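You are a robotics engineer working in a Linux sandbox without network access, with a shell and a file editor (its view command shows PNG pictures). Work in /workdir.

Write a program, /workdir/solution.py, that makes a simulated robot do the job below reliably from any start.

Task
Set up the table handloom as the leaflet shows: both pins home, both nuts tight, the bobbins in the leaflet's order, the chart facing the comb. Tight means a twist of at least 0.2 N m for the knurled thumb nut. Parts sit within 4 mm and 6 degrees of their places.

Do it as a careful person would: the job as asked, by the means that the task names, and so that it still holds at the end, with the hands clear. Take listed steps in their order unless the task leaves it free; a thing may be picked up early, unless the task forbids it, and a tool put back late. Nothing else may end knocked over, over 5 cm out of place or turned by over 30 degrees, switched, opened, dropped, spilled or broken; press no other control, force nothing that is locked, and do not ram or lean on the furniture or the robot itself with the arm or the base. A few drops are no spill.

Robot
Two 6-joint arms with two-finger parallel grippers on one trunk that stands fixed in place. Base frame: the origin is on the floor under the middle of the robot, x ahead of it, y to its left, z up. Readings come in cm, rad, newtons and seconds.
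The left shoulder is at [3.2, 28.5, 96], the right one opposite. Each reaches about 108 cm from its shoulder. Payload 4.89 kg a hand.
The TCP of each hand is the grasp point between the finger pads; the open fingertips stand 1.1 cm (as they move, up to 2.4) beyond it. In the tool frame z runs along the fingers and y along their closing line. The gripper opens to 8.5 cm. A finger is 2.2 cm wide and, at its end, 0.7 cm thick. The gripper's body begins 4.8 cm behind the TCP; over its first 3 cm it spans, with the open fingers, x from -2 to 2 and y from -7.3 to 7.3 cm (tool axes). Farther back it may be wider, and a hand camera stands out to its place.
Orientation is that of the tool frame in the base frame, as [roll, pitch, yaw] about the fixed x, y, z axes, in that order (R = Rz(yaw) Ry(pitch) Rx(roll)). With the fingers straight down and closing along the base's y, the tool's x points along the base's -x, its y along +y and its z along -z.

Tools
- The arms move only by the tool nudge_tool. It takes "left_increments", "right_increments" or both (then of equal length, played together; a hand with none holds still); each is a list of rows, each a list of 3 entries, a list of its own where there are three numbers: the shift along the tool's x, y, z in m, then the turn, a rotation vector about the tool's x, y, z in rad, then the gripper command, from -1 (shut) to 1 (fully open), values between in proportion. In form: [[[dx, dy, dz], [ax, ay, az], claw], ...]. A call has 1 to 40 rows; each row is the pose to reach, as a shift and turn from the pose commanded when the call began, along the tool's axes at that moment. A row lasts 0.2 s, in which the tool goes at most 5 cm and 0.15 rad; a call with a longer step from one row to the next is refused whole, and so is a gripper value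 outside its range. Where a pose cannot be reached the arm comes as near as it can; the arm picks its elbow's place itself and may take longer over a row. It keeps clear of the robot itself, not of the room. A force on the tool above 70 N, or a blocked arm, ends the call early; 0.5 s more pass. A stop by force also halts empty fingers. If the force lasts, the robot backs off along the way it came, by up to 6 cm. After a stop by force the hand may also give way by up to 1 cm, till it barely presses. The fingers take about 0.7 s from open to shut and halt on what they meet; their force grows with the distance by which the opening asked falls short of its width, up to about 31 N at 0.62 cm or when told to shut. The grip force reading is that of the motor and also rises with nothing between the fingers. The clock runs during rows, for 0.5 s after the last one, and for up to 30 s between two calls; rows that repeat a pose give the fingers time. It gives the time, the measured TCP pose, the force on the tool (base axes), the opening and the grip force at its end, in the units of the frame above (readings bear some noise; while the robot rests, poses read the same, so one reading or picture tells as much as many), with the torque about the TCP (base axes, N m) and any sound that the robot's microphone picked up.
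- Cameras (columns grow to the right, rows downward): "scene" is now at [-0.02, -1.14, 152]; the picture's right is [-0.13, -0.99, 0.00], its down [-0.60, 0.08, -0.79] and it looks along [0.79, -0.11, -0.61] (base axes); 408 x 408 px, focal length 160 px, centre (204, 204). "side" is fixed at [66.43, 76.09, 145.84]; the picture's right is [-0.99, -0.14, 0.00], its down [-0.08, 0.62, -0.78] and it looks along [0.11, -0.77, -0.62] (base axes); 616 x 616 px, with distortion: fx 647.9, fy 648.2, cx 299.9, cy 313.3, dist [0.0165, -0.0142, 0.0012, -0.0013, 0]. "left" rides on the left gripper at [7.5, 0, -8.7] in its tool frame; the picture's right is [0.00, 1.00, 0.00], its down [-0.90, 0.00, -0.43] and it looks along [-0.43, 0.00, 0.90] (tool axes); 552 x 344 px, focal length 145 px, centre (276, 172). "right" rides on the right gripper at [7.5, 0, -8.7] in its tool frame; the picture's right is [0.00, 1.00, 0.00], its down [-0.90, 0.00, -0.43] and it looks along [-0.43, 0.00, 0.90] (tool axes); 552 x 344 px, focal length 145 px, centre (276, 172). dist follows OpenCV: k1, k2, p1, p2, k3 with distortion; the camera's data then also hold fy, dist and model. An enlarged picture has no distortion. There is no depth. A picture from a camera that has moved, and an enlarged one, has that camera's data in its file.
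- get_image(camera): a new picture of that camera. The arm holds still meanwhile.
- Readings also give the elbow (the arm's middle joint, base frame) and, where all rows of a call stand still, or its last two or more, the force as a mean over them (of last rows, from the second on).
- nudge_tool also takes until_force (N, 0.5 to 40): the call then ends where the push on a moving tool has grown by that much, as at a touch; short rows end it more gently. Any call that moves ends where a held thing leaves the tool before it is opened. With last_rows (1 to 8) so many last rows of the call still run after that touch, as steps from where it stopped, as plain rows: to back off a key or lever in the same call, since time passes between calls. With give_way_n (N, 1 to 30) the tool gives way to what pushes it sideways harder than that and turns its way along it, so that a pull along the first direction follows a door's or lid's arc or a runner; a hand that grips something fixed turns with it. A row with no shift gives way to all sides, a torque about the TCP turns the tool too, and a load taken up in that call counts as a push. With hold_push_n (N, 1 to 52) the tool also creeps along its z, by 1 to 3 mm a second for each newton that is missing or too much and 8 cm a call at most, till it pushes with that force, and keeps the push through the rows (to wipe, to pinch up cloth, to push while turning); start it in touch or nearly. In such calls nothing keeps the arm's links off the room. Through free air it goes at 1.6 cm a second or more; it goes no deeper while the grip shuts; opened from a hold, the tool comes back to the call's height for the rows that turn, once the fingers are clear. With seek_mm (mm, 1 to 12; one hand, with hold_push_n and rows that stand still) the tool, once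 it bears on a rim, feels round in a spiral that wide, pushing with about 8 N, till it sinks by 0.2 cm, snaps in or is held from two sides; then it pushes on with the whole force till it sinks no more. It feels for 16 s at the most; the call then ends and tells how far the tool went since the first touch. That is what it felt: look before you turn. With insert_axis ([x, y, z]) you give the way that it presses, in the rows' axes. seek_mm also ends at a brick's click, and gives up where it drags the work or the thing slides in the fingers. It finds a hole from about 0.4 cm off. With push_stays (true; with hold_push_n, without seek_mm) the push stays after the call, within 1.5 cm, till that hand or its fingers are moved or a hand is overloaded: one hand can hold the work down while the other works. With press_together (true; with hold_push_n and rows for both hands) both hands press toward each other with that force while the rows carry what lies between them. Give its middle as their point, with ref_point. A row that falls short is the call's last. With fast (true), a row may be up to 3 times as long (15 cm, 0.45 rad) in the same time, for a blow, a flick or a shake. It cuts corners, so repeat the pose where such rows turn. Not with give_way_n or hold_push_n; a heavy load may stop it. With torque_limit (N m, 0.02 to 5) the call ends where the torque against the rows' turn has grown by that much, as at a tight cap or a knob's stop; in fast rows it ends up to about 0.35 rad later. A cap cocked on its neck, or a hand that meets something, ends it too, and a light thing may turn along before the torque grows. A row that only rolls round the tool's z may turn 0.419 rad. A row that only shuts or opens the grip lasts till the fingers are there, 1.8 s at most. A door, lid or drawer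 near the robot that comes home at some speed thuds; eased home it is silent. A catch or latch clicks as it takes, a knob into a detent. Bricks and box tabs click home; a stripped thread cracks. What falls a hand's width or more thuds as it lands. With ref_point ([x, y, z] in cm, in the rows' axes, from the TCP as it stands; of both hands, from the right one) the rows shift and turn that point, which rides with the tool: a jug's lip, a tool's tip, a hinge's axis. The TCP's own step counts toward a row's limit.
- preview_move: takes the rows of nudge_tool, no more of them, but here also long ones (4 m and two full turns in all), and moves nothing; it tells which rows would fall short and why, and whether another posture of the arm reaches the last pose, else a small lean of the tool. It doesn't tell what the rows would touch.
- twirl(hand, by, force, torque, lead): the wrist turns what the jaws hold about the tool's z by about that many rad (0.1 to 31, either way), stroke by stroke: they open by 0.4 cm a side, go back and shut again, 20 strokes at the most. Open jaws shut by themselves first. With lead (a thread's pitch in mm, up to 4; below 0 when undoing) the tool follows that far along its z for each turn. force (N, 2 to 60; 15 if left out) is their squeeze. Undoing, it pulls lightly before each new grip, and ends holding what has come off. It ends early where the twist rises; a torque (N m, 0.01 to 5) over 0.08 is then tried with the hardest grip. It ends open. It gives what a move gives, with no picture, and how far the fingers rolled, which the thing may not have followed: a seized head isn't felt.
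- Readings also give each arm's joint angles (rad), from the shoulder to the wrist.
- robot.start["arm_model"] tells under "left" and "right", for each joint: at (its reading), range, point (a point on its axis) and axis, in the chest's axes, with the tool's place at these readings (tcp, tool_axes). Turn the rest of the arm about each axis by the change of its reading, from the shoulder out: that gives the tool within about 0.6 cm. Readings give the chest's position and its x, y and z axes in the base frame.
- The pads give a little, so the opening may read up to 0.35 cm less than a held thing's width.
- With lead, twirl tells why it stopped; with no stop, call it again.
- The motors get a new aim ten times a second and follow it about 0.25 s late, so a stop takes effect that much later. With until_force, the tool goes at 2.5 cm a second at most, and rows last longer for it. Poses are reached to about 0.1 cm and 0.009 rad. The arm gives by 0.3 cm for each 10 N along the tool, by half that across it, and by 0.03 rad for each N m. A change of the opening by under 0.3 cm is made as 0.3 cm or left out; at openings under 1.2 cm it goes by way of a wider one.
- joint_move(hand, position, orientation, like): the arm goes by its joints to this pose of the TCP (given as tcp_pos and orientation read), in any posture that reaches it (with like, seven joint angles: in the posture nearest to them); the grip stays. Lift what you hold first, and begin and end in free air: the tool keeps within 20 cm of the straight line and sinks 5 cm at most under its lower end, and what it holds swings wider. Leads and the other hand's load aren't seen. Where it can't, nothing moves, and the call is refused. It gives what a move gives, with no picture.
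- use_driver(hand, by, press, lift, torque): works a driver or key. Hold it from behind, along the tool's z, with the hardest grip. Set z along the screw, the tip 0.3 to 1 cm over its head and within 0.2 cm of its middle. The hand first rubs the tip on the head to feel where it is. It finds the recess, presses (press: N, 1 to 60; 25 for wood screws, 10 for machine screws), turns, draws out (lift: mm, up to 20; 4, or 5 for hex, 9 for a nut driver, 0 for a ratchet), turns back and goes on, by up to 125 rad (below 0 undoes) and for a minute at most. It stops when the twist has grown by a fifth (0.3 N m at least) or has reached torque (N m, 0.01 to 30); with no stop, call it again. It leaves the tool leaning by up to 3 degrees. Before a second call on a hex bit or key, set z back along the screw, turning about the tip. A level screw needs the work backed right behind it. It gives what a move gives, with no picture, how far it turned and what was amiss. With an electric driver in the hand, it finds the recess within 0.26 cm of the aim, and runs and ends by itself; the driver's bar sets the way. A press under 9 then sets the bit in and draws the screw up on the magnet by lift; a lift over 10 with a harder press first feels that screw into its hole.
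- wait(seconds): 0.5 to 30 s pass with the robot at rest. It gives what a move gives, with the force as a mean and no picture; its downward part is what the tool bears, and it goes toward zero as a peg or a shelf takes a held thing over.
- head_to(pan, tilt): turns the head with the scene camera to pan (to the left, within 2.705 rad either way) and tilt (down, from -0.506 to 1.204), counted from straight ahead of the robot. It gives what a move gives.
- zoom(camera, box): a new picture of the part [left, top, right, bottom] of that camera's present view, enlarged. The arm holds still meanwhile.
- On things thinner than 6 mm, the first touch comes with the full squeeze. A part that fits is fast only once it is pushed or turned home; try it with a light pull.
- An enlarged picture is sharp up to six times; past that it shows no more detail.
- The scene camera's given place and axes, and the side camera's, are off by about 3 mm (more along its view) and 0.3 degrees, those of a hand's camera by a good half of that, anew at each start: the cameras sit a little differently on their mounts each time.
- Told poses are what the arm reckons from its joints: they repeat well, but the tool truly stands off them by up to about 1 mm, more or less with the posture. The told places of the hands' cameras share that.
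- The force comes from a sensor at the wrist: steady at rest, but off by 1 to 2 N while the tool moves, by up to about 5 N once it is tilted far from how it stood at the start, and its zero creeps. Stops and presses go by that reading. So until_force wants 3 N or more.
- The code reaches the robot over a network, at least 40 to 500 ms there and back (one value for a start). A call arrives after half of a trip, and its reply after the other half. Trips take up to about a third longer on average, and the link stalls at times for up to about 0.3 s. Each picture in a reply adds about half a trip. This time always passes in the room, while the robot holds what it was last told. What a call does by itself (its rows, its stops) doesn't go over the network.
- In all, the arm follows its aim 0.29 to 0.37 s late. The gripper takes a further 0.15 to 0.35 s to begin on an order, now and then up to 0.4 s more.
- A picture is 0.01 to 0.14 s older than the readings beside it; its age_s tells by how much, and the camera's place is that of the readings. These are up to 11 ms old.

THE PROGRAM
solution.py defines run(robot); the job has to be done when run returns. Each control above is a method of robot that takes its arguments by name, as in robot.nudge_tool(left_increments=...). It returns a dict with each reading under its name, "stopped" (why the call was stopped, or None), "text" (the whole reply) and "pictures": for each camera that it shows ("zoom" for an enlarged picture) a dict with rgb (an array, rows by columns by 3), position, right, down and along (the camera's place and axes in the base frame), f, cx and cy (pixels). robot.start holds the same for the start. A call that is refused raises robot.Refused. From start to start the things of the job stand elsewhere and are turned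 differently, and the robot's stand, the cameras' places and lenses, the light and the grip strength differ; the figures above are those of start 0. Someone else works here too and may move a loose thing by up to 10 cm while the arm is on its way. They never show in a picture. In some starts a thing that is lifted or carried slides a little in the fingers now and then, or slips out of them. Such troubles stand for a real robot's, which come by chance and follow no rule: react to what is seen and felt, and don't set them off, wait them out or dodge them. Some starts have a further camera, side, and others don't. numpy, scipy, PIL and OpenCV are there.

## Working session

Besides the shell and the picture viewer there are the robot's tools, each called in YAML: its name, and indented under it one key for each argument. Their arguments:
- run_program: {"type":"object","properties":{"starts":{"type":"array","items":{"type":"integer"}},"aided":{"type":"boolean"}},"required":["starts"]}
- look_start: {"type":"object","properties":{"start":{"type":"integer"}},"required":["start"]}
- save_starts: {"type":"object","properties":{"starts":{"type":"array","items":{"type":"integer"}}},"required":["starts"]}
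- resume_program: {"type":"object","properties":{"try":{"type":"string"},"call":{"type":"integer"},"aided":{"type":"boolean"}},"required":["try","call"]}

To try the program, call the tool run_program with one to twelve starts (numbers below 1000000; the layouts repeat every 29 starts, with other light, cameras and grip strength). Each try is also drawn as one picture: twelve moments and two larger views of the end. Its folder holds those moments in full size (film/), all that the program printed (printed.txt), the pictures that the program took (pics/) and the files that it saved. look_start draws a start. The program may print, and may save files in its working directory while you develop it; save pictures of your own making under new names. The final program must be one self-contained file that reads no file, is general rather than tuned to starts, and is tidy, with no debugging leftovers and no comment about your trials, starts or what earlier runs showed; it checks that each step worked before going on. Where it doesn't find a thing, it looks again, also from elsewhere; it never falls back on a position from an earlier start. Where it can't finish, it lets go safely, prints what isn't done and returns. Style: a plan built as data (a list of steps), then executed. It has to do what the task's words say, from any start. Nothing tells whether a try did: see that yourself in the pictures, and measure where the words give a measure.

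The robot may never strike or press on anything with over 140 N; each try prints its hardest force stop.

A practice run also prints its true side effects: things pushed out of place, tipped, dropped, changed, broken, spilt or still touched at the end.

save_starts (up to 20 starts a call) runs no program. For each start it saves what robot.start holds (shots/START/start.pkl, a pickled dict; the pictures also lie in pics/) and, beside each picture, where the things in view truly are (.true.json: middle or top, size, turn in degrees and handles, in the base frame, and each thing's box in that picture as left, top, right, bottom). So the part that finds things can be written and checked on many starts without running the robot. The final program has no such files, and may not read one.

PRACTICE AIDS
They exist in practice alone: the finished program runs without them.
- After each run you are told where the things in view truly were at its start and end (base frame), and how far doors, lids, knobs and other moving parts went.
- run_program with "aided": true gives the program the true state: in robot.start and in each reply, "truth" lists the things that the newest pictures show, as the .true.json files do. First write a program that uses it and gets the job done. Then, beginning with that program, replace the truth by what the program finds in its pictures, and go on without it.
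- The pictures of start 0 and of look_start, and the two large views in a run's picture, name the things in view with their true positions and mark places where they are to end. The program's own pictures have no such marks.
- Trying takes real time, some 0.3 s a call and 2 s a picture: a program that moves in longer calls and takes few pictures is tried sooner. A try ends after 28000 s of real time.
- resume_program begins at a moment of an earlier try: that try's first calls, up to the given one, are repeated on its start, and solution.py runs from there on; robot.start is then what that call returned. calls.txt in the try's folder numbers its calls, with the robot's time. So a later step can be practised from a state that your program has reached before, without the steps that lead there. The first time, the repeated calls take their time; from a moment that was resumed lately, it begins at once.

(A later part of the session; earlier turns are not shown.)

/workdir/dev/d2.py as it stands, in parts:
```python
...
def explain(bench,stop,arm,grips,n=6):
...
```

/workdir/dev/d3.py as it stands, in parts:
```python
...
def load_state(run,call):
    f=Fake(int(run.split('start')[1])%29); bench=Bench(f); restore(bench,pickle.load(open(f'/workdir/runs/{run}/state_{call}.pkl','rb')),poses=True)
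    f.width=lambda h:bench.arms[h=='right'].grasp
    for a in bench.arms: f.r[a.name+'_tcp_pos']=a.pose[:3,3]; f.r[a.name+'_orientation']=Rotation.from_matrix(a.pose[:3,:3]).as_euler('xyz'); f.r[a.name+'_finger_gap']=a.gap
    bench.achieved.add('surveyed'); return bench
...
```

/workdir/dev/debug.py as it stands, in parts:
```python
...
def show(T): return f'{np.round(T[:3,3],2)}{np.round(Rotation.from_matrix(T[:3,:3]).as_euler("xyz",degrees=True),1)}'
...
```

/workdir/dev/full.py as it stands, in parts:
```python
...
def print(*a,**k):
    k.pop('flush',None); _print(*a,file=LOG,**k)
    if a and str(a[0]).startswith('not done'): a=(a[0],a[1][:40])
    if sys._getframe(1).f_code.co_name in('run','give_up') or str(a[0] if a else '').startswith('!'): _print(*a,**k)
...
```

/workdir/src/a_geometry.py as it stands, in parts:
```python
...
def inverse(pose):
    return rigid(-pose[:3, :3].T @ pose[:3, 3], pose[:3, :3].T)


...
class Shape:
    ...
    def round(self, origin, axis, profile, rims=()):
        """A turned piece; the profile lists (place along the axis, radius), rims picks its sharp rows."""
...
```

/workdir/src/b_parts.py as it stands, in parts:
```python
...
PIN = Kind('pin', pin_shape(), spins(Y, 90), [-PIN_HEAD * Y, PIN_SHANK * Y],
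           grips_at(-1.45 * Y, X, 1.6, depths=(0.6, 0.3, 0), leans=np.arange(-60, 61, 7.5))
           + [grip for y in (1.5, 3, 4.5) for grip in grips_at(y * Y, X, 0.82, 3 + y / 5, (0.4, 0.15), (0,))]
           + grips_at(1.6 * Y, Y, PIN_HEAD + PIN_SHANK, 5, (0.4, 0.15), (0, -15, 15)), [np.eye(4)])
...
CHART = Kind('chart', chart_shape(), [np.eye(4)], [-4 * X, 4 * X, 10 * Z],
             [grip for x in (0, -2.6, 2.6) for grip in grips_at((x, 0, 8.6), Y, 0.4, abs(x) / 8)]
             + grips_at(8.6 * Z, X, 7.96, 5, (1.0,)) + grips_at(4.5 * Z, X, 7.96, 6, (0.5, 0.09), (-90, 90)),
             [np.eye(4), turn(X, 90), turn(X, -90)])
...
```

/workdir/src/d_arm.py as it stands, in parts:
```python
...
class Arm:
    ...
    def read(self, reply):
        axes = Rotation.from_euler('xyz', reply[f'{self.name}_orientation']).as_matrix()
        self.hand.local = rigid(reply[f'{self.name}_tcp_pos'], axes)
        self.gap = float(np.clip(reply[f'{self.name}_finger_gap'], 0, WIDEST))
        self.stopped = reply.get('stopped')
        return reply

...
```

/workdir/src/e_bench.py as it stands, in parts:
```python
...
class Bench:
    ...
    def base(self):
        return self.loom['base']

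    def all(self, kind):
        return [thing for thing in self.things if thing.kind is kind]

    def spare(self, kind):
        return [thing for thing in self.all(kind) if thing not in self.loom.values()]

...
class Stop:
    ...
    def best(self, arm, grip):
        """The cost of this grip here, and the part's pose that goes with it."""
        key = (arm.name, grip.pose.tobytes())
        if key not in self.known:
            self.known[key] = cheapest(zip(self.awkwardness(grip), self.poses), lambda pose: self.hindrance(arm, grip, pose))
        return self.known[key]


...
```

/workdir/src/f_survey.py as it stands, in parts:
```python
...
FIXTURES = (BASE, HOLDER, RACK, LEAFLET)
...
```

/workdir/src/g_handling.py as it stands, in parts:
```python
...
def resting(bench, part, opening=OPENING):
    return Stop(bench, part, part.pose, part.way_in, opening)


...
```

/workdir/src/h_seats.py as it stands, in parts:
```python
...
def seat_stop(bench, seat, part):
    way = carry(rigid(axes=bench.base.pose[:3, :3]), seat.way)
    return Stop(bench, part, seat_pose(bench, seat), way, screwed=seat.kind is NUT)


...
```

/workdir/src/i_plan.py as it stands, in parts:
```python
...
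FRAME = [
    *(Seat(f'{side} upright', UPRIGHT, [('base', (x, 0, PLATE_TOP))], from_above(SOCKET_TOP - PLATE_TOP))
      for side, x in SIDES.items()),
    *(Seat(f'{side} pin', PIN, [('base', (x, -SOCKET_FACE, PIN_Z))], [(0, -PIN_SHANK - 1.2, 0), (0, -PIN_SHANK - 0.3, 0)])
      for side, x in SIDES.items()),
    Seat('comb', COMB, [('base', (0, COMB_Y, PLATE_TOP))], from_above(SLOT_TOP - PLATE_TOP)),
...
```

```bash
cd /workdir; cat dev/d2.py dev/fake.py dev/base.py; dev/L 021_start211 "== put the chart" 60 220
```

```text
__name__='x'
exec(open('/workdir/dev/dry.py').read())
def explain(bench,stop,arm,grips,n=6):
    names=['room']+[t.name for t in bench.things if t is not stop.part]
    opts=sorted(((a+g.cost,i,j) for i,g in enumerate(grips) for j,a in enumerate(stop.awkwardness(g))))[:n]
    for a,i,j in opts:
        g=grips[i]; tool=stop.poses[j]@g.pose; out=[]
        for tn,t,gap in [('at',tool,g.width+OPENING),('off',stand_off(arm,tool),g.width+OPENING),('hov',shift(*stop.way[0])@tool,g.width)] if len(stop.way) else []:
            if not arm.posture(t): out.append(tn+' unreach'); continue
            for mn,m in zip(['hand','wrist','fore'],arm.limbs(t,gap)):
                for nm,o in zip(names,bench.obstacles(stop.part)):
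                    r=Bench.room([m],[o],0.3)
                    if r<0.3: out.append(f'{tn}:{mn}/{nm} {r:.2f}')
        print('  ',arm.name,round(a,2),show(tool),round(stop.hindrance(arm,g,stop.poses[j]),2),out)
# kinematic dry run without pictures
import numpy as np,pickle
from scipy.spatial.transform import Rotation
class Fake:
    class Refused(Exception): pass
    def __init__(s,start): s.start=pickle.load(open(f'/workdir/shots/{start}/start.pkl','rb')); s.r=dict(s.start); s.r['stopped']=None; s.r['text']=''; s.tw=0; s.width=lambda h:0
    def twirl(s,hand,by,**k):
        s.tw+=by; t=s.tw>39; s.r['time_s']+=9
        if s.tw>42: s.tw=0
        s.r[hand+'_finger_gap']=4.0; s.r[hand+'g']=0
        return dict(s.r,stopped='the twist' if t else None,**{'fingers rolled':0.01 if t else by})
    def nudge_tool(s,**k):
        for h in('left','right'):
            rows=k.get(h+'_increments')
            if not rows: continue
            assert len(rows)<=40
            p=np.zeros(3);q=Rotation.identity()
            for d,a,g in rows:
                assert np.linalg.norm(np.array(d)-p)<=.05 and (Rotation.from_rotvec(a)*q.inv()).magnitude()<=.15 and -1<=g<=1
                p=np.array(d);q=Rotation.from_rotvec(a)
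            R=Rotation.from_euler('xyz',s.r[h+'_orientation'])
            s.r[h+'_tcp_pos']=np.array(s.r[h+'_tcp_pos'])+100*R.apply(p); s.r[h+'_orientation']=(R*q).as_euler('xyz')
            key=h+'g'
            if g>-1: s.r[h+'_finger_gap']=(g+1)*4.25
            elif s.r.get(key,1)>-1: s.r[h+'_finger_gap']=s.width(h)
            s.r[key]=g; s.r['time_s']=round(s.r['time_s']+.2*len(rows)+.7,1)
        return dict(s.r)
import sys,glob,os
sys.path.insert(0,'/workdir/dev')
for _f in sorted(glob.glob('/workdir/src/*.py'))+['/workdir/dev/debug.py']: exec(compile(open(_f).read(),_f,'exec'),globals())
from geo import hcat,vcat,save,ortho
def small(a,s): return cv2.resize(a,None,fx=s,fy=s,interpolation=cv2.INTER_AREA)
class Replay:
    def __init__(s,f): s.start,s.log=pickle.load(open(f,'rb')); s.i=0
    def __getattr__(s,name):
        def call(**k):
            n,_,r=s.log[s.i]; s.i+=1; assert n==name,(n,name,s.i)
            return dict(r,pictures={c:dict(p,rgb=cv2.imdecode(p['rgb'],-1)) for c,p in r['pictures'].items()})
        return call
def logged_views(run):
    """bench restored from state.pkl, and the views of the log (tiles joined)"""
    rp=Replay(f'/workdir/runs/{run}/log.pkl'); bench=Bench(rp); restore(bench,pickle.load(open(f'/workdir/runs/{run}/state.pkl','rb')))
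    cams={c.name:c for c in [a.camera for a in bench.arms]+[bench.head]}; groups=[]
    for n,k,r in rp.log:
        if n=='nudge_tool':
            for a in bench.arms: a.read(r)
            groups.append(None)
        if n=='zoom':
            p=dict(r['pictures']['zoom']); p['rgb']=cv2.imdecode(p['rgb'],-1)
            if groups[-1] and groups[-1][0]==k['camera'] and abs(groups[-1][1][0]['f']-p['f'])<1: groups[-1][1].append(p)
            else: groups.append((k['camera'],[p],bench.limbs()))
    views=[]
    for cam,tiles,limbs in filter(None,groups):
        cols=sum(abs(t['cy']-tiles[0]['cy'])<5 for t in tiles)
        rgb=joined([joined([t['rgb'] for t in tiles[i:i+cols]],1) for i in range(0,len(tiles),cols)],0)
        views.append(View(dict(tiles[0],rgb=rgb),cams[cam].mount,limbs)); views[-1].name=cam
    return bench,views,rp.start.get('truth')
def errors(bench,truth):
    out=[]
    for t in truth:
        c=np.array(t['centre']); b=min((b for b in bench.things if b.kind not in(HOLDER,RACK)),key=lambda b:np.linalg.norm(b.middle-c)); out.append((b.name,b.middle-c))
    return out
import re,json
def layouts():
    out={}
    for blk in open('/workdir/dev/summ.txt').read().split('== ')[1:]:
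        L=blk.strip().split('\n'); s=int(L[0].split()[0]); items=[]
        for l in L[1:]:
            m=re.match(r'\s*(.*?) (\[.*?\]) (\[.*?\]) (\S+) (\S+) ',l+' ')
            items.append((m[1],np.array(json.loads(m[2])),float(m[4]),float(m[5])))
        if s<29: out[s]=items
    return out
def frames(items):
    g=lambda n:[i for i in items if n in i[0]]
    b=g('base')[0]; B=shift(*b[1][:2],74)@turn(Z,b[2])
    c,e=g('cream')[0][1],g('green')[0][1]; L=shift(*((c+e)/2)[:2],74)@turn(Z,heading(e-c))
    return B,L
== put the chart in place call 110 t180.0 cpu32
 > close_in t180.0 left
  fit23 chart 0.79/1.2 d[ 0.03 -0.01  0.01][-0.1  0.3 -0.5]
  t192.8 left -> [79.27 43.98 84.6 ][180.    0.  -90.6] err[ 0.03 -0.06  0.02] F[0.1, -0.5, -0.2] gap1.76 
 > line_up t196.5 left chart
  fit24 base 0.60/5.8 d[0.04 0.13 0.08][-0.  -0.1  0.1]; chart 0.54/6.1 d[ 0.1   0.03 -0.  ][0.1 0.2 0.4]
 > find_in_hand t202.5 left
  find_in_hand 0.59 support 0.49 moved [-0.    0.01 -1.47] 0.3deg
put the chart in place: the chart slipped out of the fingers
== find the parts and read the leaflet call 122 t206.3 cpu36
! lost chart 0.49/5.8 at [85.02  8.42 82.24]
== put the chart in place call 138 t213.7 cpu43
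 > make_room t213.7 chart
put the chart in place: no grip gets at the chart
== find the parts and read the leaflet call 138 t213.7 cpu43
== put the chart in place call 152 t213.7 cpu45
 > make_room t213.7 chart
put the chart in place: no grip gets at the chart
== find the parts and read the leaflet call 152 t213.7 cpu46
== put the chart in place call 166 t213.7 cpu47
 > make_room t213.7 chart
put the chart in place: no grip gets at the chart
== find the parts and read the leaflet call 166 t213.7 cpu48
== put the chart in place call 180 t213.7 cpu49
 > make_room t213.7 chart
put the chart in place: no grip gets at the chart
== find the parts and read the leaflet call 180 t213.7 cpu50
== put the chart in place call 194 t213.7 cpu51
 > make_room t213.7 chart
put the chart in place: no grip gets at the chart
== find the parts and read the leaflet call 194 t213.7 cpu52
not done: put the chart in place; put the lower beam in place; put the front rod in place; put the back rod in place; put the upper beam in place; put the head rail in place; put the left nut in place; tighten the left n
end call 210 t247.8 cpu53
```

```bash
cd /workdir; cat > /tmp/a.py <<'E'
import sys; sys.argv=['x']
exec(open('/workdir/dev/d3.py').read())
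b=load_state('021_start211',138); ch=b.all(CHART)[0]
print(show(inverse(b.base.pose)@ch.pose), ch.support)
for arm in b.arms: explain(b,resting(b,ch),arm,CHART.grips,5)
E
python3 /tmp/a.py; ls runs/021_start211 runs/021_start211/film; dev/L 021_start205 "== put the right upright" 14 220
```

```text
[13.19 11.19  2.03][ 89.6  10.1 -90.2] 0.5124291659327388
   left 4.67 [89.8   5.11 75.84][ -83.3    7.1 -130.5] inf ['at unreach', 'off unreach', 'hov unreach']
   left 4.7 [90.07  5.35 75.89][ -85.3    8.6 -145.6] inf ['at unreach', 'off unreach', 'hov unreach']
   left 4.7 [89.61  4.8  75.8 ][ -81.7    5.2 -115.5] inf ['at unreach', 'off unreach', 'hov unreach']
   left 4.77 [90.4   5.51 75.95][ -87.8    9.5 -160.7] inf ['at unreach', 'off unreach', 'hov unreach']
   left 4.78 [89.49  4.45 75.78][ -80.6    2.8 -100.7] inf ['at unreach', 'off unreach', 'hov unreach']
   right 4.67 [89.8   5.11 75.84][ -83.3    7.1 -130.5] inf ['at unreach', 'off unreach', 'hov unreach']
   right 4.7 [90.07  5.35 75.89][ -85.3    8.6 -145.6] inf ['at unreach', 'off unreach', 'hov unreach']
   right 4.7 [89.61  4.8  75.8 ][ -81.7    5.2 -115.5] inf ['at unreach', 'off unreach', 'hov unreach']
   right 4.77 [90.4   5.51 75.95][ -87.8    9.5 -160.7] inf ['at unreach', 'off unreach', 'hov unreach']
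   right 4.78 [89.49  4.45 75.78][ -80.6    2.8 -100.7] inf ['at unreach', 'off unreach', 'hov unreach']
runs/021_start211:
calls.txt
film
film.png
fit001.jpg
fit002.jpg
fit003.jpg
fit003.pkl
fit004.jpg
fit004.pkl
fit005.jpg
fit005.pkl
fit006.jpg
fit006.pkl
fit007.jpg
fit007.pkl
fit008.jpg
fit008.pkl
fit009.jpg
fit009.pkl
fit010.jpg
fit010.pkl
fit011.jpg
fit011.pkl
fit012.jpg
fit012.pkl
fit013.jpg
fit013.pkl
fit014.jpg
fit014.pkl
fit015.jpg
fit015.pkl
fit016.jpg
fit016.pkl
fit017.jpg
fit017.pkl
fit018.jpg
fit018.pkl
fit019.jpg
fit019.pkl
fit020.jpg
fit020.pkl
fit021.jpg
fit021.pkl
fit022.jpg
fit022.pkl
fit023.jpg
fit023.pkl
fit024.jpg
fit024.pkl
log.txt
pics
printed.txt
solution.py
state_0.pkl
state_110.pkl
state_122.pkl
state_138.pkl
state_152.pkl
state_166.pkl
state_180.pkl
state_194.pkl
state_210.pkl
state_23.pkl
state_41.pkl
state_58.pkl
state_6.pkl
state_75.pkl
state_92.pkl
stock_122.jpg
stock_138.jpg
stock_152.jpg
stock_166.jpg
stock_180.jpg
stock_194.jpg
stock_6.jpg

runs/021_start211/film:
00_0s.png
01_31s.png
02_50s.png
03_64s.png
04_86s.png
05_101s.png
06_126s.png
07_141s.png
08_167s.png
09_187s.png
10_225s.png
11_248s.png
== put the right upright in place call 62 t115.5 cpu29
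 > close_in t115.5 left
  fit11 upright 0.66/2.0 d[-0.22 -0.29 -0.06][ 0.1 -0.2 -0.6]
  t127.9 left -> [90.28 36.2  94.25][179.6  29.9 176.3] err[0.02 0.02 0.09] F[-0.3, -0.1, -0.3] gap2.99 
put the right upright in place: the upright slipped out of the fingers
== find the parts and read the leaflet call 69 t132.5 cpu29
! lost upright 0.66/2.0 at [90.99 36.19 88.71]
== put the right upright in place call 113 t217.3 cpu122
put the right upright in place: the right upright is nowhere to be seen
== find the parts and read the leaflet call 113 t217.3 cpu122
== put the right upright in place call 157 t346.1 cpu232
put the right upright in place: the right upright is nowhere to be seen
== find the parts and read the leaflet call 157 t346.1 cpu232
== put the right upright in place call 201 t475.0 cpu342
```

View /workdir/runs/021_start211/film.png

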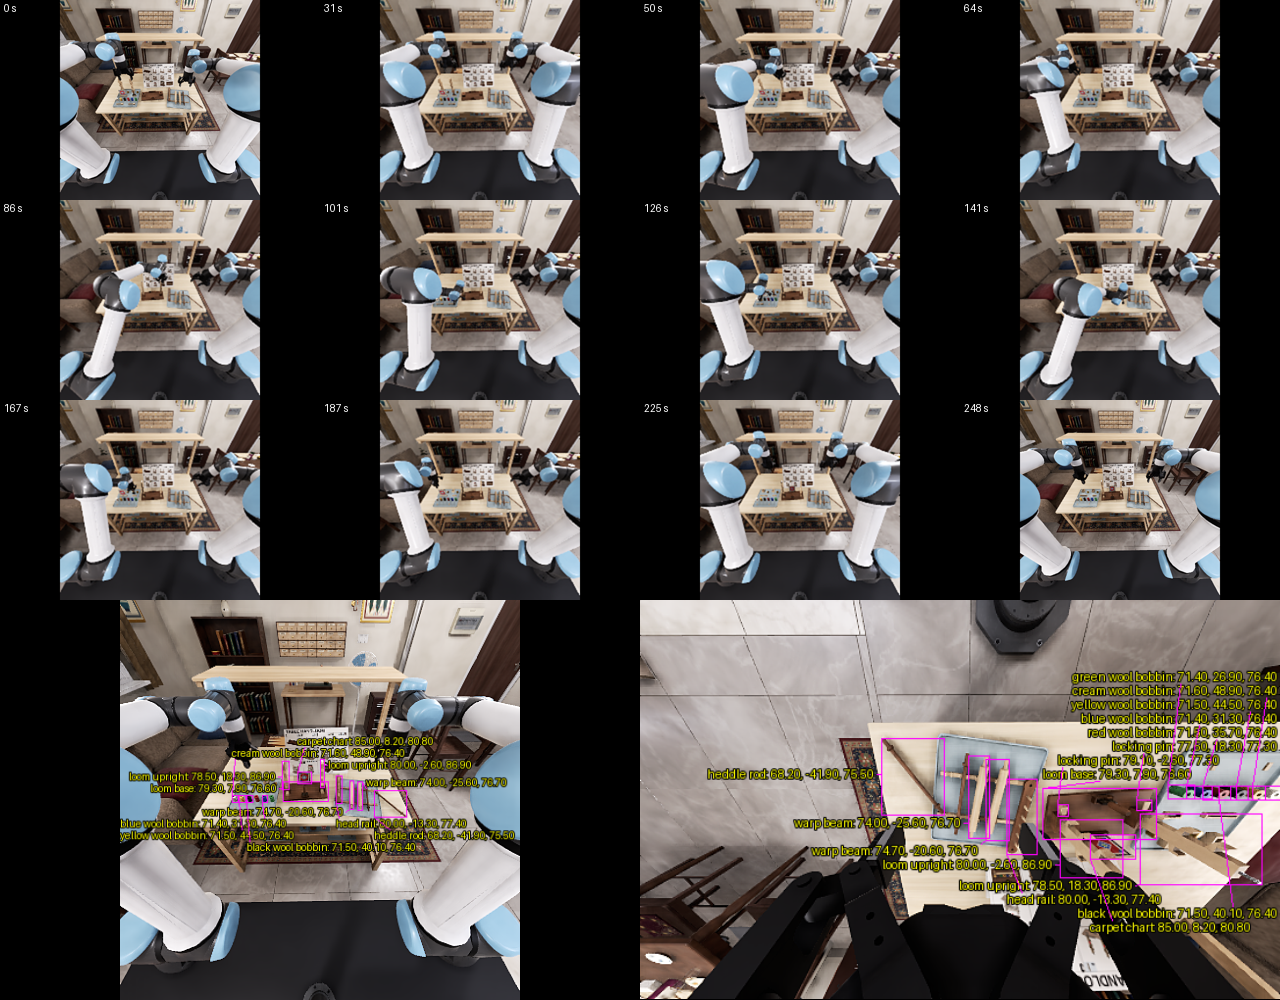

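```bash
cd /workdir; for r in runs/017* runs/019* runs/02*; do awk -v r=$(basename $r) '/^==/{st=$0} /^  find_in_hand/{print r, substr(st,4,32), $0} /slipped out/{print r, $0}' $r/log.txt; done | cut -c1-170; grep -h "TEXT" runs/02*/log.txt | cut -c1-400 | head
```

```text
017_start16 put the lower beam in place: the beam slipped out of the fingers
017_start16 put the head rail in place: the head rail slipped out of the fingers
019_start3 put the lower beam in place: the beam slipped out of the fingers
019_start3 put the left nut in place call 2   find_in_hand 0.66 support 0.37 moved [ 0.    0.02 -0.04] 1.8deg
020_start20 put the back rod in place: the rod slipped out of the fingers
021_start205 put the left upright in place ca   find_in_hand 0.65 support 0.30 moved [ 0.15 -0.   -0.25] 0.3deg
021_start205 put the right upright in place: the upright slipped out of the fingers
021_start208 put the head rail in place: the head rail slipped out of the fingers
021_start209 put the right nut in place: the nut slipped out of the fingers
021_start211 put the chart in place call 110    find_in_hand 0.59 support 0.49 moved [-0.    0.01 -1.47] 0.3deg
021_start211 put the chart in place: the chart slipped out of the fingers
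021_start212 put the right upright in place c   find_in_hand 0.73 support 0.28 moved [-0.04  0.01 -1.48] 0.2deg
021_start214 put the comb in place call 108 t   find_in_hand 0.56 support 0.36 moved [ 0.01  0.   -0.05] 2.3deg
021_start214 put the comb in place call 108 t   find_in_hand 0.56 support 0.34 moved [-0.01  0.01  0.15] 3.1deg
021_start214 put the comb in place call 108 t   find_in_hand 0.56 support 0.32 moved [ 0.01 -0.    0.03] 0.6deg
021_start214 put the comb in place call 108 t   find_in_hand 0.53 support 0.34 moved [ 0.03  0.01 -0.17] 3.1deg
021_start214 put the comb in place call 108 t   find_in_hand 0.58 support 0.32 moved [-0.02 -0.01  0.1 ] 3.0deg
021_start214 put the comb in place call 108 t   find_in_hand 0.58 support 0.31 moved [ 0.01  0.   -0.02] 1.5deg
021_start214 put the comb in place call 163 t   find_in_hand 0.6 support 0.31 moved [-0.01  0.    0.  ] 0.3deg
021_start214 put the comb in place call 163 t   find_in_hand 0.6 support 0.32 moved [ 0.   -0.    0.01] 0.3deg
021_start214 put the comb in place call 196 t   find_in_hand 0.61 support 0.32 moved [-0.01  0.01 -0.08] 2.2deg
021_start215 put the left upright in place ca   find_in_hand 0.69 support 0.29 moved [ 0.7  -0.03 -1.98] 5.1deg
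021_start215 put the right nut in place call    find_in_hand 0.66 support 0.30 moved [ 0.01 -0.06  0.08] 4.5deg
021_start215 put the bobbin 6 in place call 4   find_in_hand 0.78 support 0.40 moved [ 0. -0.  0.] 0.3deg
021_start216 put the left upright in place ca   find_in_hand 0.77 support 0.29 moved [-0.  0.  0.] 0.1deg
```

```bash
cd /workdir; sed -n 108,124p runs/021_start211/calls.txt | cut -c1-250; sed -n 60,72p runs/021_start205/calls.txt | cut -c1-250; dev/L 021_start212 "== put the right upright" 16 220;  dev/L 021_start215 "== put the left upright" 22 220
```

```text
108 180.2 s zoom
109 180.3 s zoom
110 180.5 s zoom
111 187.0 s nudge_tool
112 188.9 s nudge_tool
113 189.0 s zoom
114 190.2 s nudge_tool
115 192.8 s nudge_tool
116 194.7 s nudge_tool
117 196.5 s nudge_tool
118 202.5 s nudge_tool
119 202.7 s zoom
120 202.8 s zoom
121 203.0 s zoom
122 206.3 s nudge_tool
123 211.4 s nudge_tool
124 213.7 s nudge_tool
60 116.0 s zoom
61 116.6 s zoom
62 117.2 s zoom
63 121.0 s nudge_tool
64 122.8 s nudge_tool
65 123.2 s zoom
66 124.9 s nudge_tool
67 127.9 s nudge_tool
68 130.3 s nudge_tool
69 132.5 s nudge_tool
70 135.2 s nudge_tool
71 137.7 s nudge_tool
72 138.2 s zoom
== put the right upright in place call 65 t78.7 cpu32
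 > close_in t78.7 left
  fit8 upright 0.69/2.0 d[-0.09 -0.   -0.03][ 0.1 -0.  -0.3]
  t88.8 left -> [93.34 31.29 94.17][179.9  30.  178.9] err[ 0.03 -0.05 -0.01] F[-0.1, -0.9, -0.6] gap3.0 
 > line_up t92.3 left right upright
  fit9 base 0.63/6.8 d[ 0.03  0.   -0.08][-0.1  0.   0.1]; upright 0.34/6.6 d[-0.06 -0.01  0.11][-0.1  2.   0.2]
 > find_in_hand t98.0 left
  find_in_hand 0.73 support 0.28 moved [-0.04  0.01 -1.48] 0.2deg
  fit10 base 0.65/6.8 d[-0.    0.    0.03][-0. -0. -0.]; upright 0.73/6.6 d[-0.02  0.01  0.03][ 0. -0. -0.]
  t106.0 left -> [ 78.   -17.77  96.57][-179.8   32.1 -176.2] err[ 0.03 -0.04  0.07] F[0.4, -1.7, 1.4] gap1.6 
 > check_seated t110.4 left right upright upright
  fit11 base 0.68/7.8 d[ 0.  -0.   0.1][ 0. -0. -0.]; upright 0.74/7.1 d[-0.04 -0.02  0.07][ 0.3 -0.   0.1]
  offset_from_seat [ 0.06  0.01 -0.08] support 0.74 moved [ 0. -0.  0.] 0.0deg
  fit12 upright 0.74/7.1 d[ 0.01 -0.02 -0.06][ 0.2 -0.   0.1]
== put the left pin in place call 86 t110.4 cpu36
 > close_in t110.4 left
== put the left upright in place call 23 t6.8 cpu25
 > close_in t39.8 left
  fit3 upright 0.68/2.0 d[ 0.01 -0.05 -0.03][-0.1 -0.  -0.3]
  t49.0 left -> [90.18 18.93 94.34][180.   15.  179.7] err[-0.03  0.   -0.02] F[0.2, 0.0, 0.0] gap3.04 
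 > line_up t53.0 left left upright
put the left upright in place: the left hand did not arrive (None)
== find the parts and read the leaflet call 33 t57.1 cpu25
== put the left upright in place call 50 t64.5 cpu27
 > line_up t73.6 left left upright
  fit4 base 0.63/6.8 d[ 0.08  0.   -0.01][-0.1  0.   0.2]; upright 0.31/6.1 d[ 0.05 -0.06 -0.07][-0.7 -0.5  0.5]
 > find_in_hand t78.0 left
  find_in_hand 0.69 support 0.29 moved [ 0.7  -0.03 -1.98] 5.1deg
  fit5 base 0.64/6.8 d[-0.03 -0.03 -0.02][ 0.   0.1 -0.1]; upright 0.72/6.4 d[ 0.04 -0.01 -0.01][-0.5 -1.9 -0. ]
  fit6 base 0.64/6.9 d[-0.    0.01 -0.01][ 0.  0. -0.]; upright 0.73/6.4 d[0.01 0.03 0.  ][ 0.1 -0.1  0.2]
  t91.1 left -> [80.37  3.84 97.52][178.5   7.3 179. ] err[0.05 0.02 0.19] F[0.0, 0.0, 2.4] gap1.6 
 > check_seated t95.2 left left upright upright
  fit7 base 0.67/7.1 d[-0.05  0.03  0.09][-0.  -0.  -0.1]; upright 0.70/6.7 d[-0.13  0.07  0.04][ 0.5 -0.2 -0.4]
  offset_from_seat [-0.01 -0.05  0.03] support 0.70 moved [0. 0. 0.] 0.0deg
  fit8 upright 0.70/6.7 d[-0.02  0.04  0.02][ 0.2 -0.1 -0.5]
== put the right upright in place call 70 t95.2 cpu30
 > close_in t95.2 left
  fit9 upright 0.73/2.0 d[-0.03 -0.08  0.03][-0.1  0.2 -0.3]
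```

```bash
cd /workdir; python3 - <<'E'
import cv2,numpy as np
a=cv2.imread('runs/021_start211/fit024.jpg'); print(a.shape); cv2.imwrite('v/a.png',cv2.resize(a,None,fx=min(1,1500/a.shape[1]),fy=min(1,1500/a.shape[1]),interpolation=cv2.INTER_AREA))
E
```

```text
(408, 1521, 3)
```

View /workdir/v/a.png

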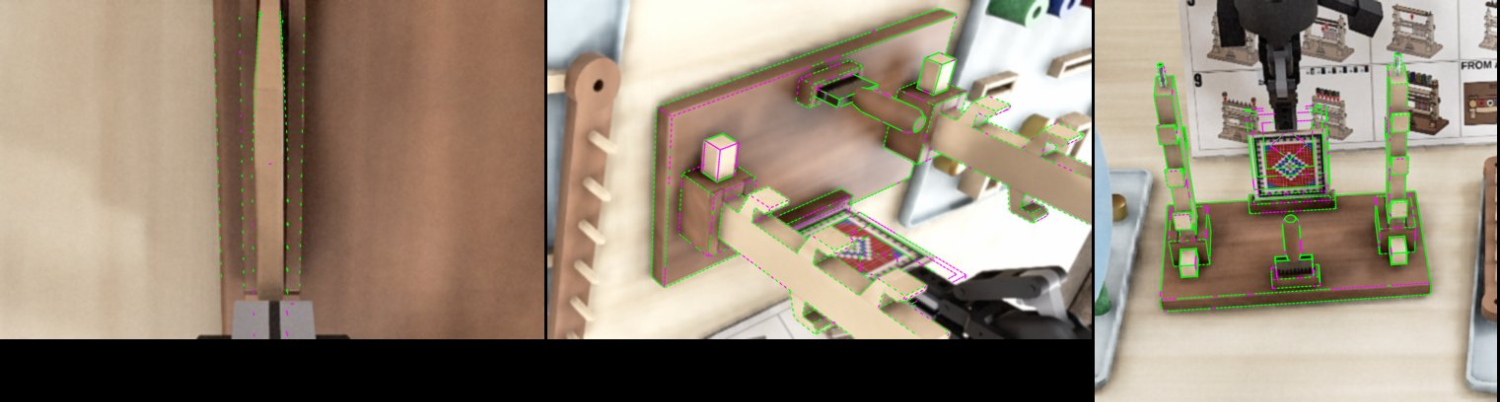

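```bash
cd /workdir; python3 - <<'E'
import glob,re,collections,numpy as np
D=collections.defaultdict(list)
for f in glob.glob('runs/02*/log.txt')+glob.glob('runs/019*/log.txt')+glob.glob('runs/017*/log.txt'):
    L=[l for l in open(f) if l.startswith('  stock')]
    if not L: continue
    for n,s,w in re.findall(r'([a-z]+)(\d\.\d\d)/(\d+\.\d)',L[0]): D[n].append((float(s),float(w)))
for n,v in D.items():
    v=np.array(v); print(n,len(v),np.sort(v[:,0])[:6],np.median(v[:,0]),'shown',v[:,1].min(),np.median(v[:,1]))
E
grep "  stock" runs/021_start211/log.txt | cut -c1-330 | head -3; grep "  stock" runs/021_start205/log.txt | cut -c1-330 | head -2;  grep "  stock" runs/021_start209/log.txt | cut -c1-330 | head -4
```

```text
base 21 [0.63 0.64 0.64 0.65 0.65 0.66] 0.68 shown 4.4 6.9
tray 21 [0.44 0.45 0.45 0.47 0.47 0.47] 0.49 shown 4.2 6.5
rack 21 [0.46 0.48 0.5  0.5  0.51 0.52] 0.55 shown 4.3 6.3
leaf 21 [0.72 0.72 0.72 0.73 0.74 0.74] 0.77 shown 3.8 5.7
upri 42 [0.49 0.53 0.63 0.67 0.68 0.69] 0.72 shown 6.8 7.1
char 21 [0.56 0.61 0.64 0.66 0.68 0.69] 0.72 shown 4.7 6.1
comb 21 [0.61 0.63 0.63 0.65 0.66 0.67] 0.68 shown 6.3 6.7
bobb 126 [0.48 0.54 0.56 0.56 0.58 0.59] 0.76 shown 5.0 7.4
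pin 42 [0.48 0.49 0.6  0.61 0.65 0.66] 0.725 shown 4.4 6.0
nut 42 [0.6  0.67 0.69 0.72 0.75 0.76] 0.79 shown 7.1 8.0
head 21 [0.66 0.69 0.71 0.71 0.73 0.73] 0.74 shown 7.3 8.5
beam 42 [0.54 0.56 0.59 0.6  0.62 0.63] 0.725 shown 4.7 5.95
rod 42 [0.58 0.59 0.59 0.62 0.64 0.65] 0.75 shown 4.9 6.75
  stock base0.69/7.0 tray0.47/6.8 rack0.50/6.2 leaf0.72/5.8 upri0.72/7.2 upri0.72/7.1 char0.77/5.6 comb0.68/6.3 bobb0.85/5.0 bobb0.86/5.2 bobb0.83/5.0 bobb0.80/7.7 bobb0.82/6.9 bobb0.83/7.6 pin0.77/4.4 pin0.79/6.0 nut0.85/7.4 nut0.79/8.0 head0.79/8.9 beam0.82/6.2 beam0.82/6.2 rod0.81/6.9 rod0.80/7.1 missing []
  stock base0.61/6.9 tray0.52/6.7 rack0.54/6.1 leaf0.69/5.7 upri0.71/7.2 upri0.68/7.1 comb0.62/6.5 bobb0.84/5.0 bobb0.85/5.4 bobb0.80/5.0 bobb0.80/7.7 bobb0.83/7.3 bobb0.82/7.6 pin0.71/5.4 pin0.70/5.5 nut0.82/7.4 nut0.84/7.2 head0.80/8.9 beam0.83/5.9 beam0.82/6.1 rod0.81/6.8 rod0.78/7.1 char0.51/5.5 missing []
  stock base0.61/6.9 tray0.51/6.7 rack0.54/6.1 leaf0.70/5.7 upri0.72/7.2 upri0.67/7.1 comb0.61/6.5 bobb0.85/5.0 bobb0.85/5.4 bobb0.81/5.0 bobb0.80/7.7 bobb0.83/7.3 bobb0.82/7.6 pin0.69/5.4 pin0.69/5.5 nut0.81/8.2 nut0.85/7.2 head0.80/8.9 beam0.84/5.9 beam0.82/6.2 rod0.80/6.8 rod0.79/7.1 char0.51/5.5 missing []
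  stock base0.71/7.5 tray0.55/6.5 rack0.60/6.3 leaf0.78/5.7 upri0.72/7.1 upri0.68/7.2 char0.72/6.2 comb0.72/6.7 bobb0.78/8.0 bobb0.78/7.8 bobb0.78/7.7 bobb0.76/7.7 bobb0.79/7.7 bobb0.69/7.6 pin0.71/6.2 pin0.71/6.0 nut0.79/8.3 nut0.75/8.0 head0.75/8.5 beam0.64/6.1 beam0.74/6.1 rod0.79/7.0 rod0.77/6.7 missing []
  stock base0.63/7.3 tray0.49/6.6 rack0.59/6.1 leaf0.78/5.8 upri0.58/7.1 char0.69/5.0 comb0.65/6.5 bobb0.76/5.3 bobb0.82/5.4 bobb0.80/5.4 bobb0.82/5.4 bobb0.79/5.4 bobb0.70/5.4 pin0.64/4.7 pin0.68/4.5 nut0.70/5.5 nut0.69/7.7 head0.69/8.6 beam0.72/5.8 beam0.74/5.9 rod0.77/5.0 rod0.73/6.5 missing ['upright']
  stock base0.68/6.6 tray0.44/6.5 rack0.59/6.2 leaf0.73/5.8 upri0.73/7.3 upri0.69/6.8 char0.68/6.4 comb0.63/6.7 bobb0.72/7.2 bobb0.70/7.4 bobb0.70/7.8 bobb0.68/7.6 bobb0.71/7.6 bobb0.69/6.8 pin0.70/6.2 pin0.65/6.3 nut0.78/8.3 nut0.81/8.0 head0.73/8.3 beam0.66/5.9 beam0.68/5.6 rod0.75/6.9 rod0.70/6.6 missing []
  stock base0.66/6.6 tray0.42/6.5 rack0.59/6.2 leaf0.70/5.8 upri0.70/6.7 upri0.73/6.4 char0.70/6.2 comb0.64/6.1 bobb0.70/7.1 bobb0.71/7.3 bobb0.68/7.3 bobb0.70/7.1 bobb0.71/7.2 bobb0.71/6.9 pin0.68/5.6 nut0.78/8.3 nut0.80/8.2 head0.73/8.3 beam0.68/5.9 beam0.64/5.2 rod0.73/6.9 rod0.65/6.7 pin0.79/6.0 missing []
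  stock base0.65/6.6 tray0.41/6.5 rack0.58/6.2 leaf0.72/5.7 upri0.71/6.7 upri0.72/6.5 char0.71/6.3 comb0.64/6.1 bobb0.73/7.5 bobb0.71/7.3 bobb0.71/7.6 bobb0.70/7.6 bobb0.71/7.6 bobb0.68/7.3 pin0.68/5.6 nut0.79/8.3 nut0.80/8.2 head0.73/8.3 beam0.68/5.9 beam0.66/5.6 rod0.73/6.8 rod0.63/6.6 pin0.76/5.8 missing []
  stock base0.63/6.5 tray0.44/6.5 rack0.58/6.2 leaf0.70/5.6 upri0.68/5.6 upri0.71/5.6 char0.73/6.1 comb0.63/6.4 bobb0.72/7.2 bobb0.70/7.3 bobb0.71/7.2 bobb0.69/7.0 bobb0.71/7.4 bobb0.68/6.6 pin0.69/5.0 nut0.54/8.0 head0.68/7.8 beam0.52/5.2 beam0.47/5.5 rod0.60/5.4 rod0.62/5.4 pin0.63/5.6 nut0.79/8.2 missing []
```

```bash
cd /workdir; cat > /tmp/a.py <<'E'
import sys; sys.argv=['x']
exec(open('/workdir/dev/d3.py').read())
b=load_state('021_start212',103); S={s.name:s for s in FRAME}; p=b.spare(PIN)[0]
for t in b.things:
    if t.kind in FIXTURES or t is p: print(t.name,show(t.pose))
g=seat_stop(b,S['right pin'],p)
for arm in b.arms:
    explain(b,g,arm,PIN.grips,5)
    ok=[(round(g.best(arm,gr)[0],2),round(gr.cost,1),show(g.best(arm,gr)[1]@gr.pose), round(resting(b,p).best(arm,gr)[0],2)) for gr in PIN.grips if g.best(arm,gr)[0]<math.inf]
    print(len(ok)); [print('   ',o) for o in ok[:8]]
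E
python3 /tmp/a.py
```

```text
tray [77.78 23.12 74.  ][ -0.   -0.  -90.9]
rack [ 87.   -39.98  74.  ][ -0.   -0.  -90.8]
leaflet [108.01 -14.09  74.  ][  0.    0.  -82.3]
pin [71.35 14.58 75.4 ][-0.1 -0.1 -0.9]
base [77.85 -7.33 74.03][ -0.1  -0.1 -86.5]
   left 0.01 [ 74.   -18.08  79.17][-179.9   14.9 -176.5] inf ['at:hand/upright -0.80', 'at:hand/base 0.28', 'off:hand/upright -0.86']
   left 0.04 [ 74.24 -18.07  79.22][-179.9    7.4 -176.5] inf ['at:hand/upright -1.24', 'off:hand/upright -1.75']
   left 0.07 [ 73.78 -18.1   79.1 ][-179.9   22.4 -176.5] inf ['at:hand/upright -0.32', 'at:hand/base 0.30']
   left 0.14 [ 74.47 -18.05  79.23][-179.9   -0.1 -176.5] inf ['at:hand/upright -3.04', 'off:hand/upright -0.93']
   left 0.19 [ 73.57 -18.11  78.99][-179.9   29.9 -176.5] 0.69 ['at:hand/base 0.30']
26
    (np.float64(2.14), 0.6, '[ 73.01 -18.14  79.34][179.9 -37.4   3.6]', inf)
    (np.float64(2.16), 0.0, '[ 73.2  -18.13  78.71][179.9 -44.9   3.6]', inf)
    (np.float64(2.03), 0.3, '[ 72.98 -18.15  78.92][179.9 -44.9   3.6]', inf)
    (np.float64(1.57), 0.6, '[ 72.77 -18.16  79.13][179.9 -44.9   3.6]', inf)
    (np.float64(2.56), 0.0, '[ 73.04 -18.14  78.53][179.9 -52.4   3.6]', inf)
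    (np.float64(2.0), 0.3, '[ 72.8  -18.16  78.71][179.9 -52.4   3.6]', inf)
    (np.float64(1.9), 0.6, '[ 72.57 -18.17  78.89][179.9 -52.4   3.6]', inf)
    (np.float64(2.76), 0.0, '[ 72.91 -18.15  78.33][179.8 -59.9   3.6]', inf)
   right 0.01 [ 74.   -18.08  79.17][-179.9   14.9 -176.5] inf ['at:hand/upright -0.80', 'at:hand/base 0.28', 'off:hand/upright -0.86']
   right 0.04 [ 74.24 -18.07  79.22][-179.9    7.4 -176.5] inf ['at:hand/upright -1.24', 'off:hand/upright -1.75']
   right 0.07 [ 73.78 -18.1   79.1 ][-179.9   22.4 -176.5] inf ['at:hand/upright -0.32', 'at:hand/base 0.30']
   right 0.14 [ 74.47 -18.05  79.23][-179.9   -0.1 -176.5] inf ['at:hand/upright -3.04', 'off:hand/upright -2.55']
   right 0.19 [ 73.57 -18.11  78.99][-179.9   29.9 -176.5] 0.69 ['at:hand/base 0.30']
7
    (np.float64(0.7), 0.6, '[ 73.55 -18.11  79.65][-179.9   22.4 -176.5]', inf)
    (np.float64(0.88), 0.0, '[ 73.57 -18.11  78.99][-179.9   29.9 -176.5]', inf)
    (np.float64(0.58), 0.3, '[ 73.42 -18.12  79.25][-179.9   29.9 -176.5]', inf)
    (np.float64(0.5), 0.6, '[ 73.27 -18.13  79.51][-179.9   29.9 -176.5]', inf)
    (np.float64(1.05), 0.0, '[ 73.37 -18.12  78.86][-179.9   37.4 -176.4]', inf)
    (np.float64(0.82), 0.3, '[ 73.19 -18.13  79.1 ][-179.9   37.4 -176.4]', inf)
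    (np.float64(0.66), 0.6, '[ 73.01 -18.14  79.34][-179.9   37.4 -176.4]', inf)
```

```bash
cd /workdir; python3 - <<'E'
import cv2,numpy as np
a=cv2.imread('runs/021_start212/film.png'); cv2.imwrite('v/a.png',a[600:])
E
```

```text
(no output)
```

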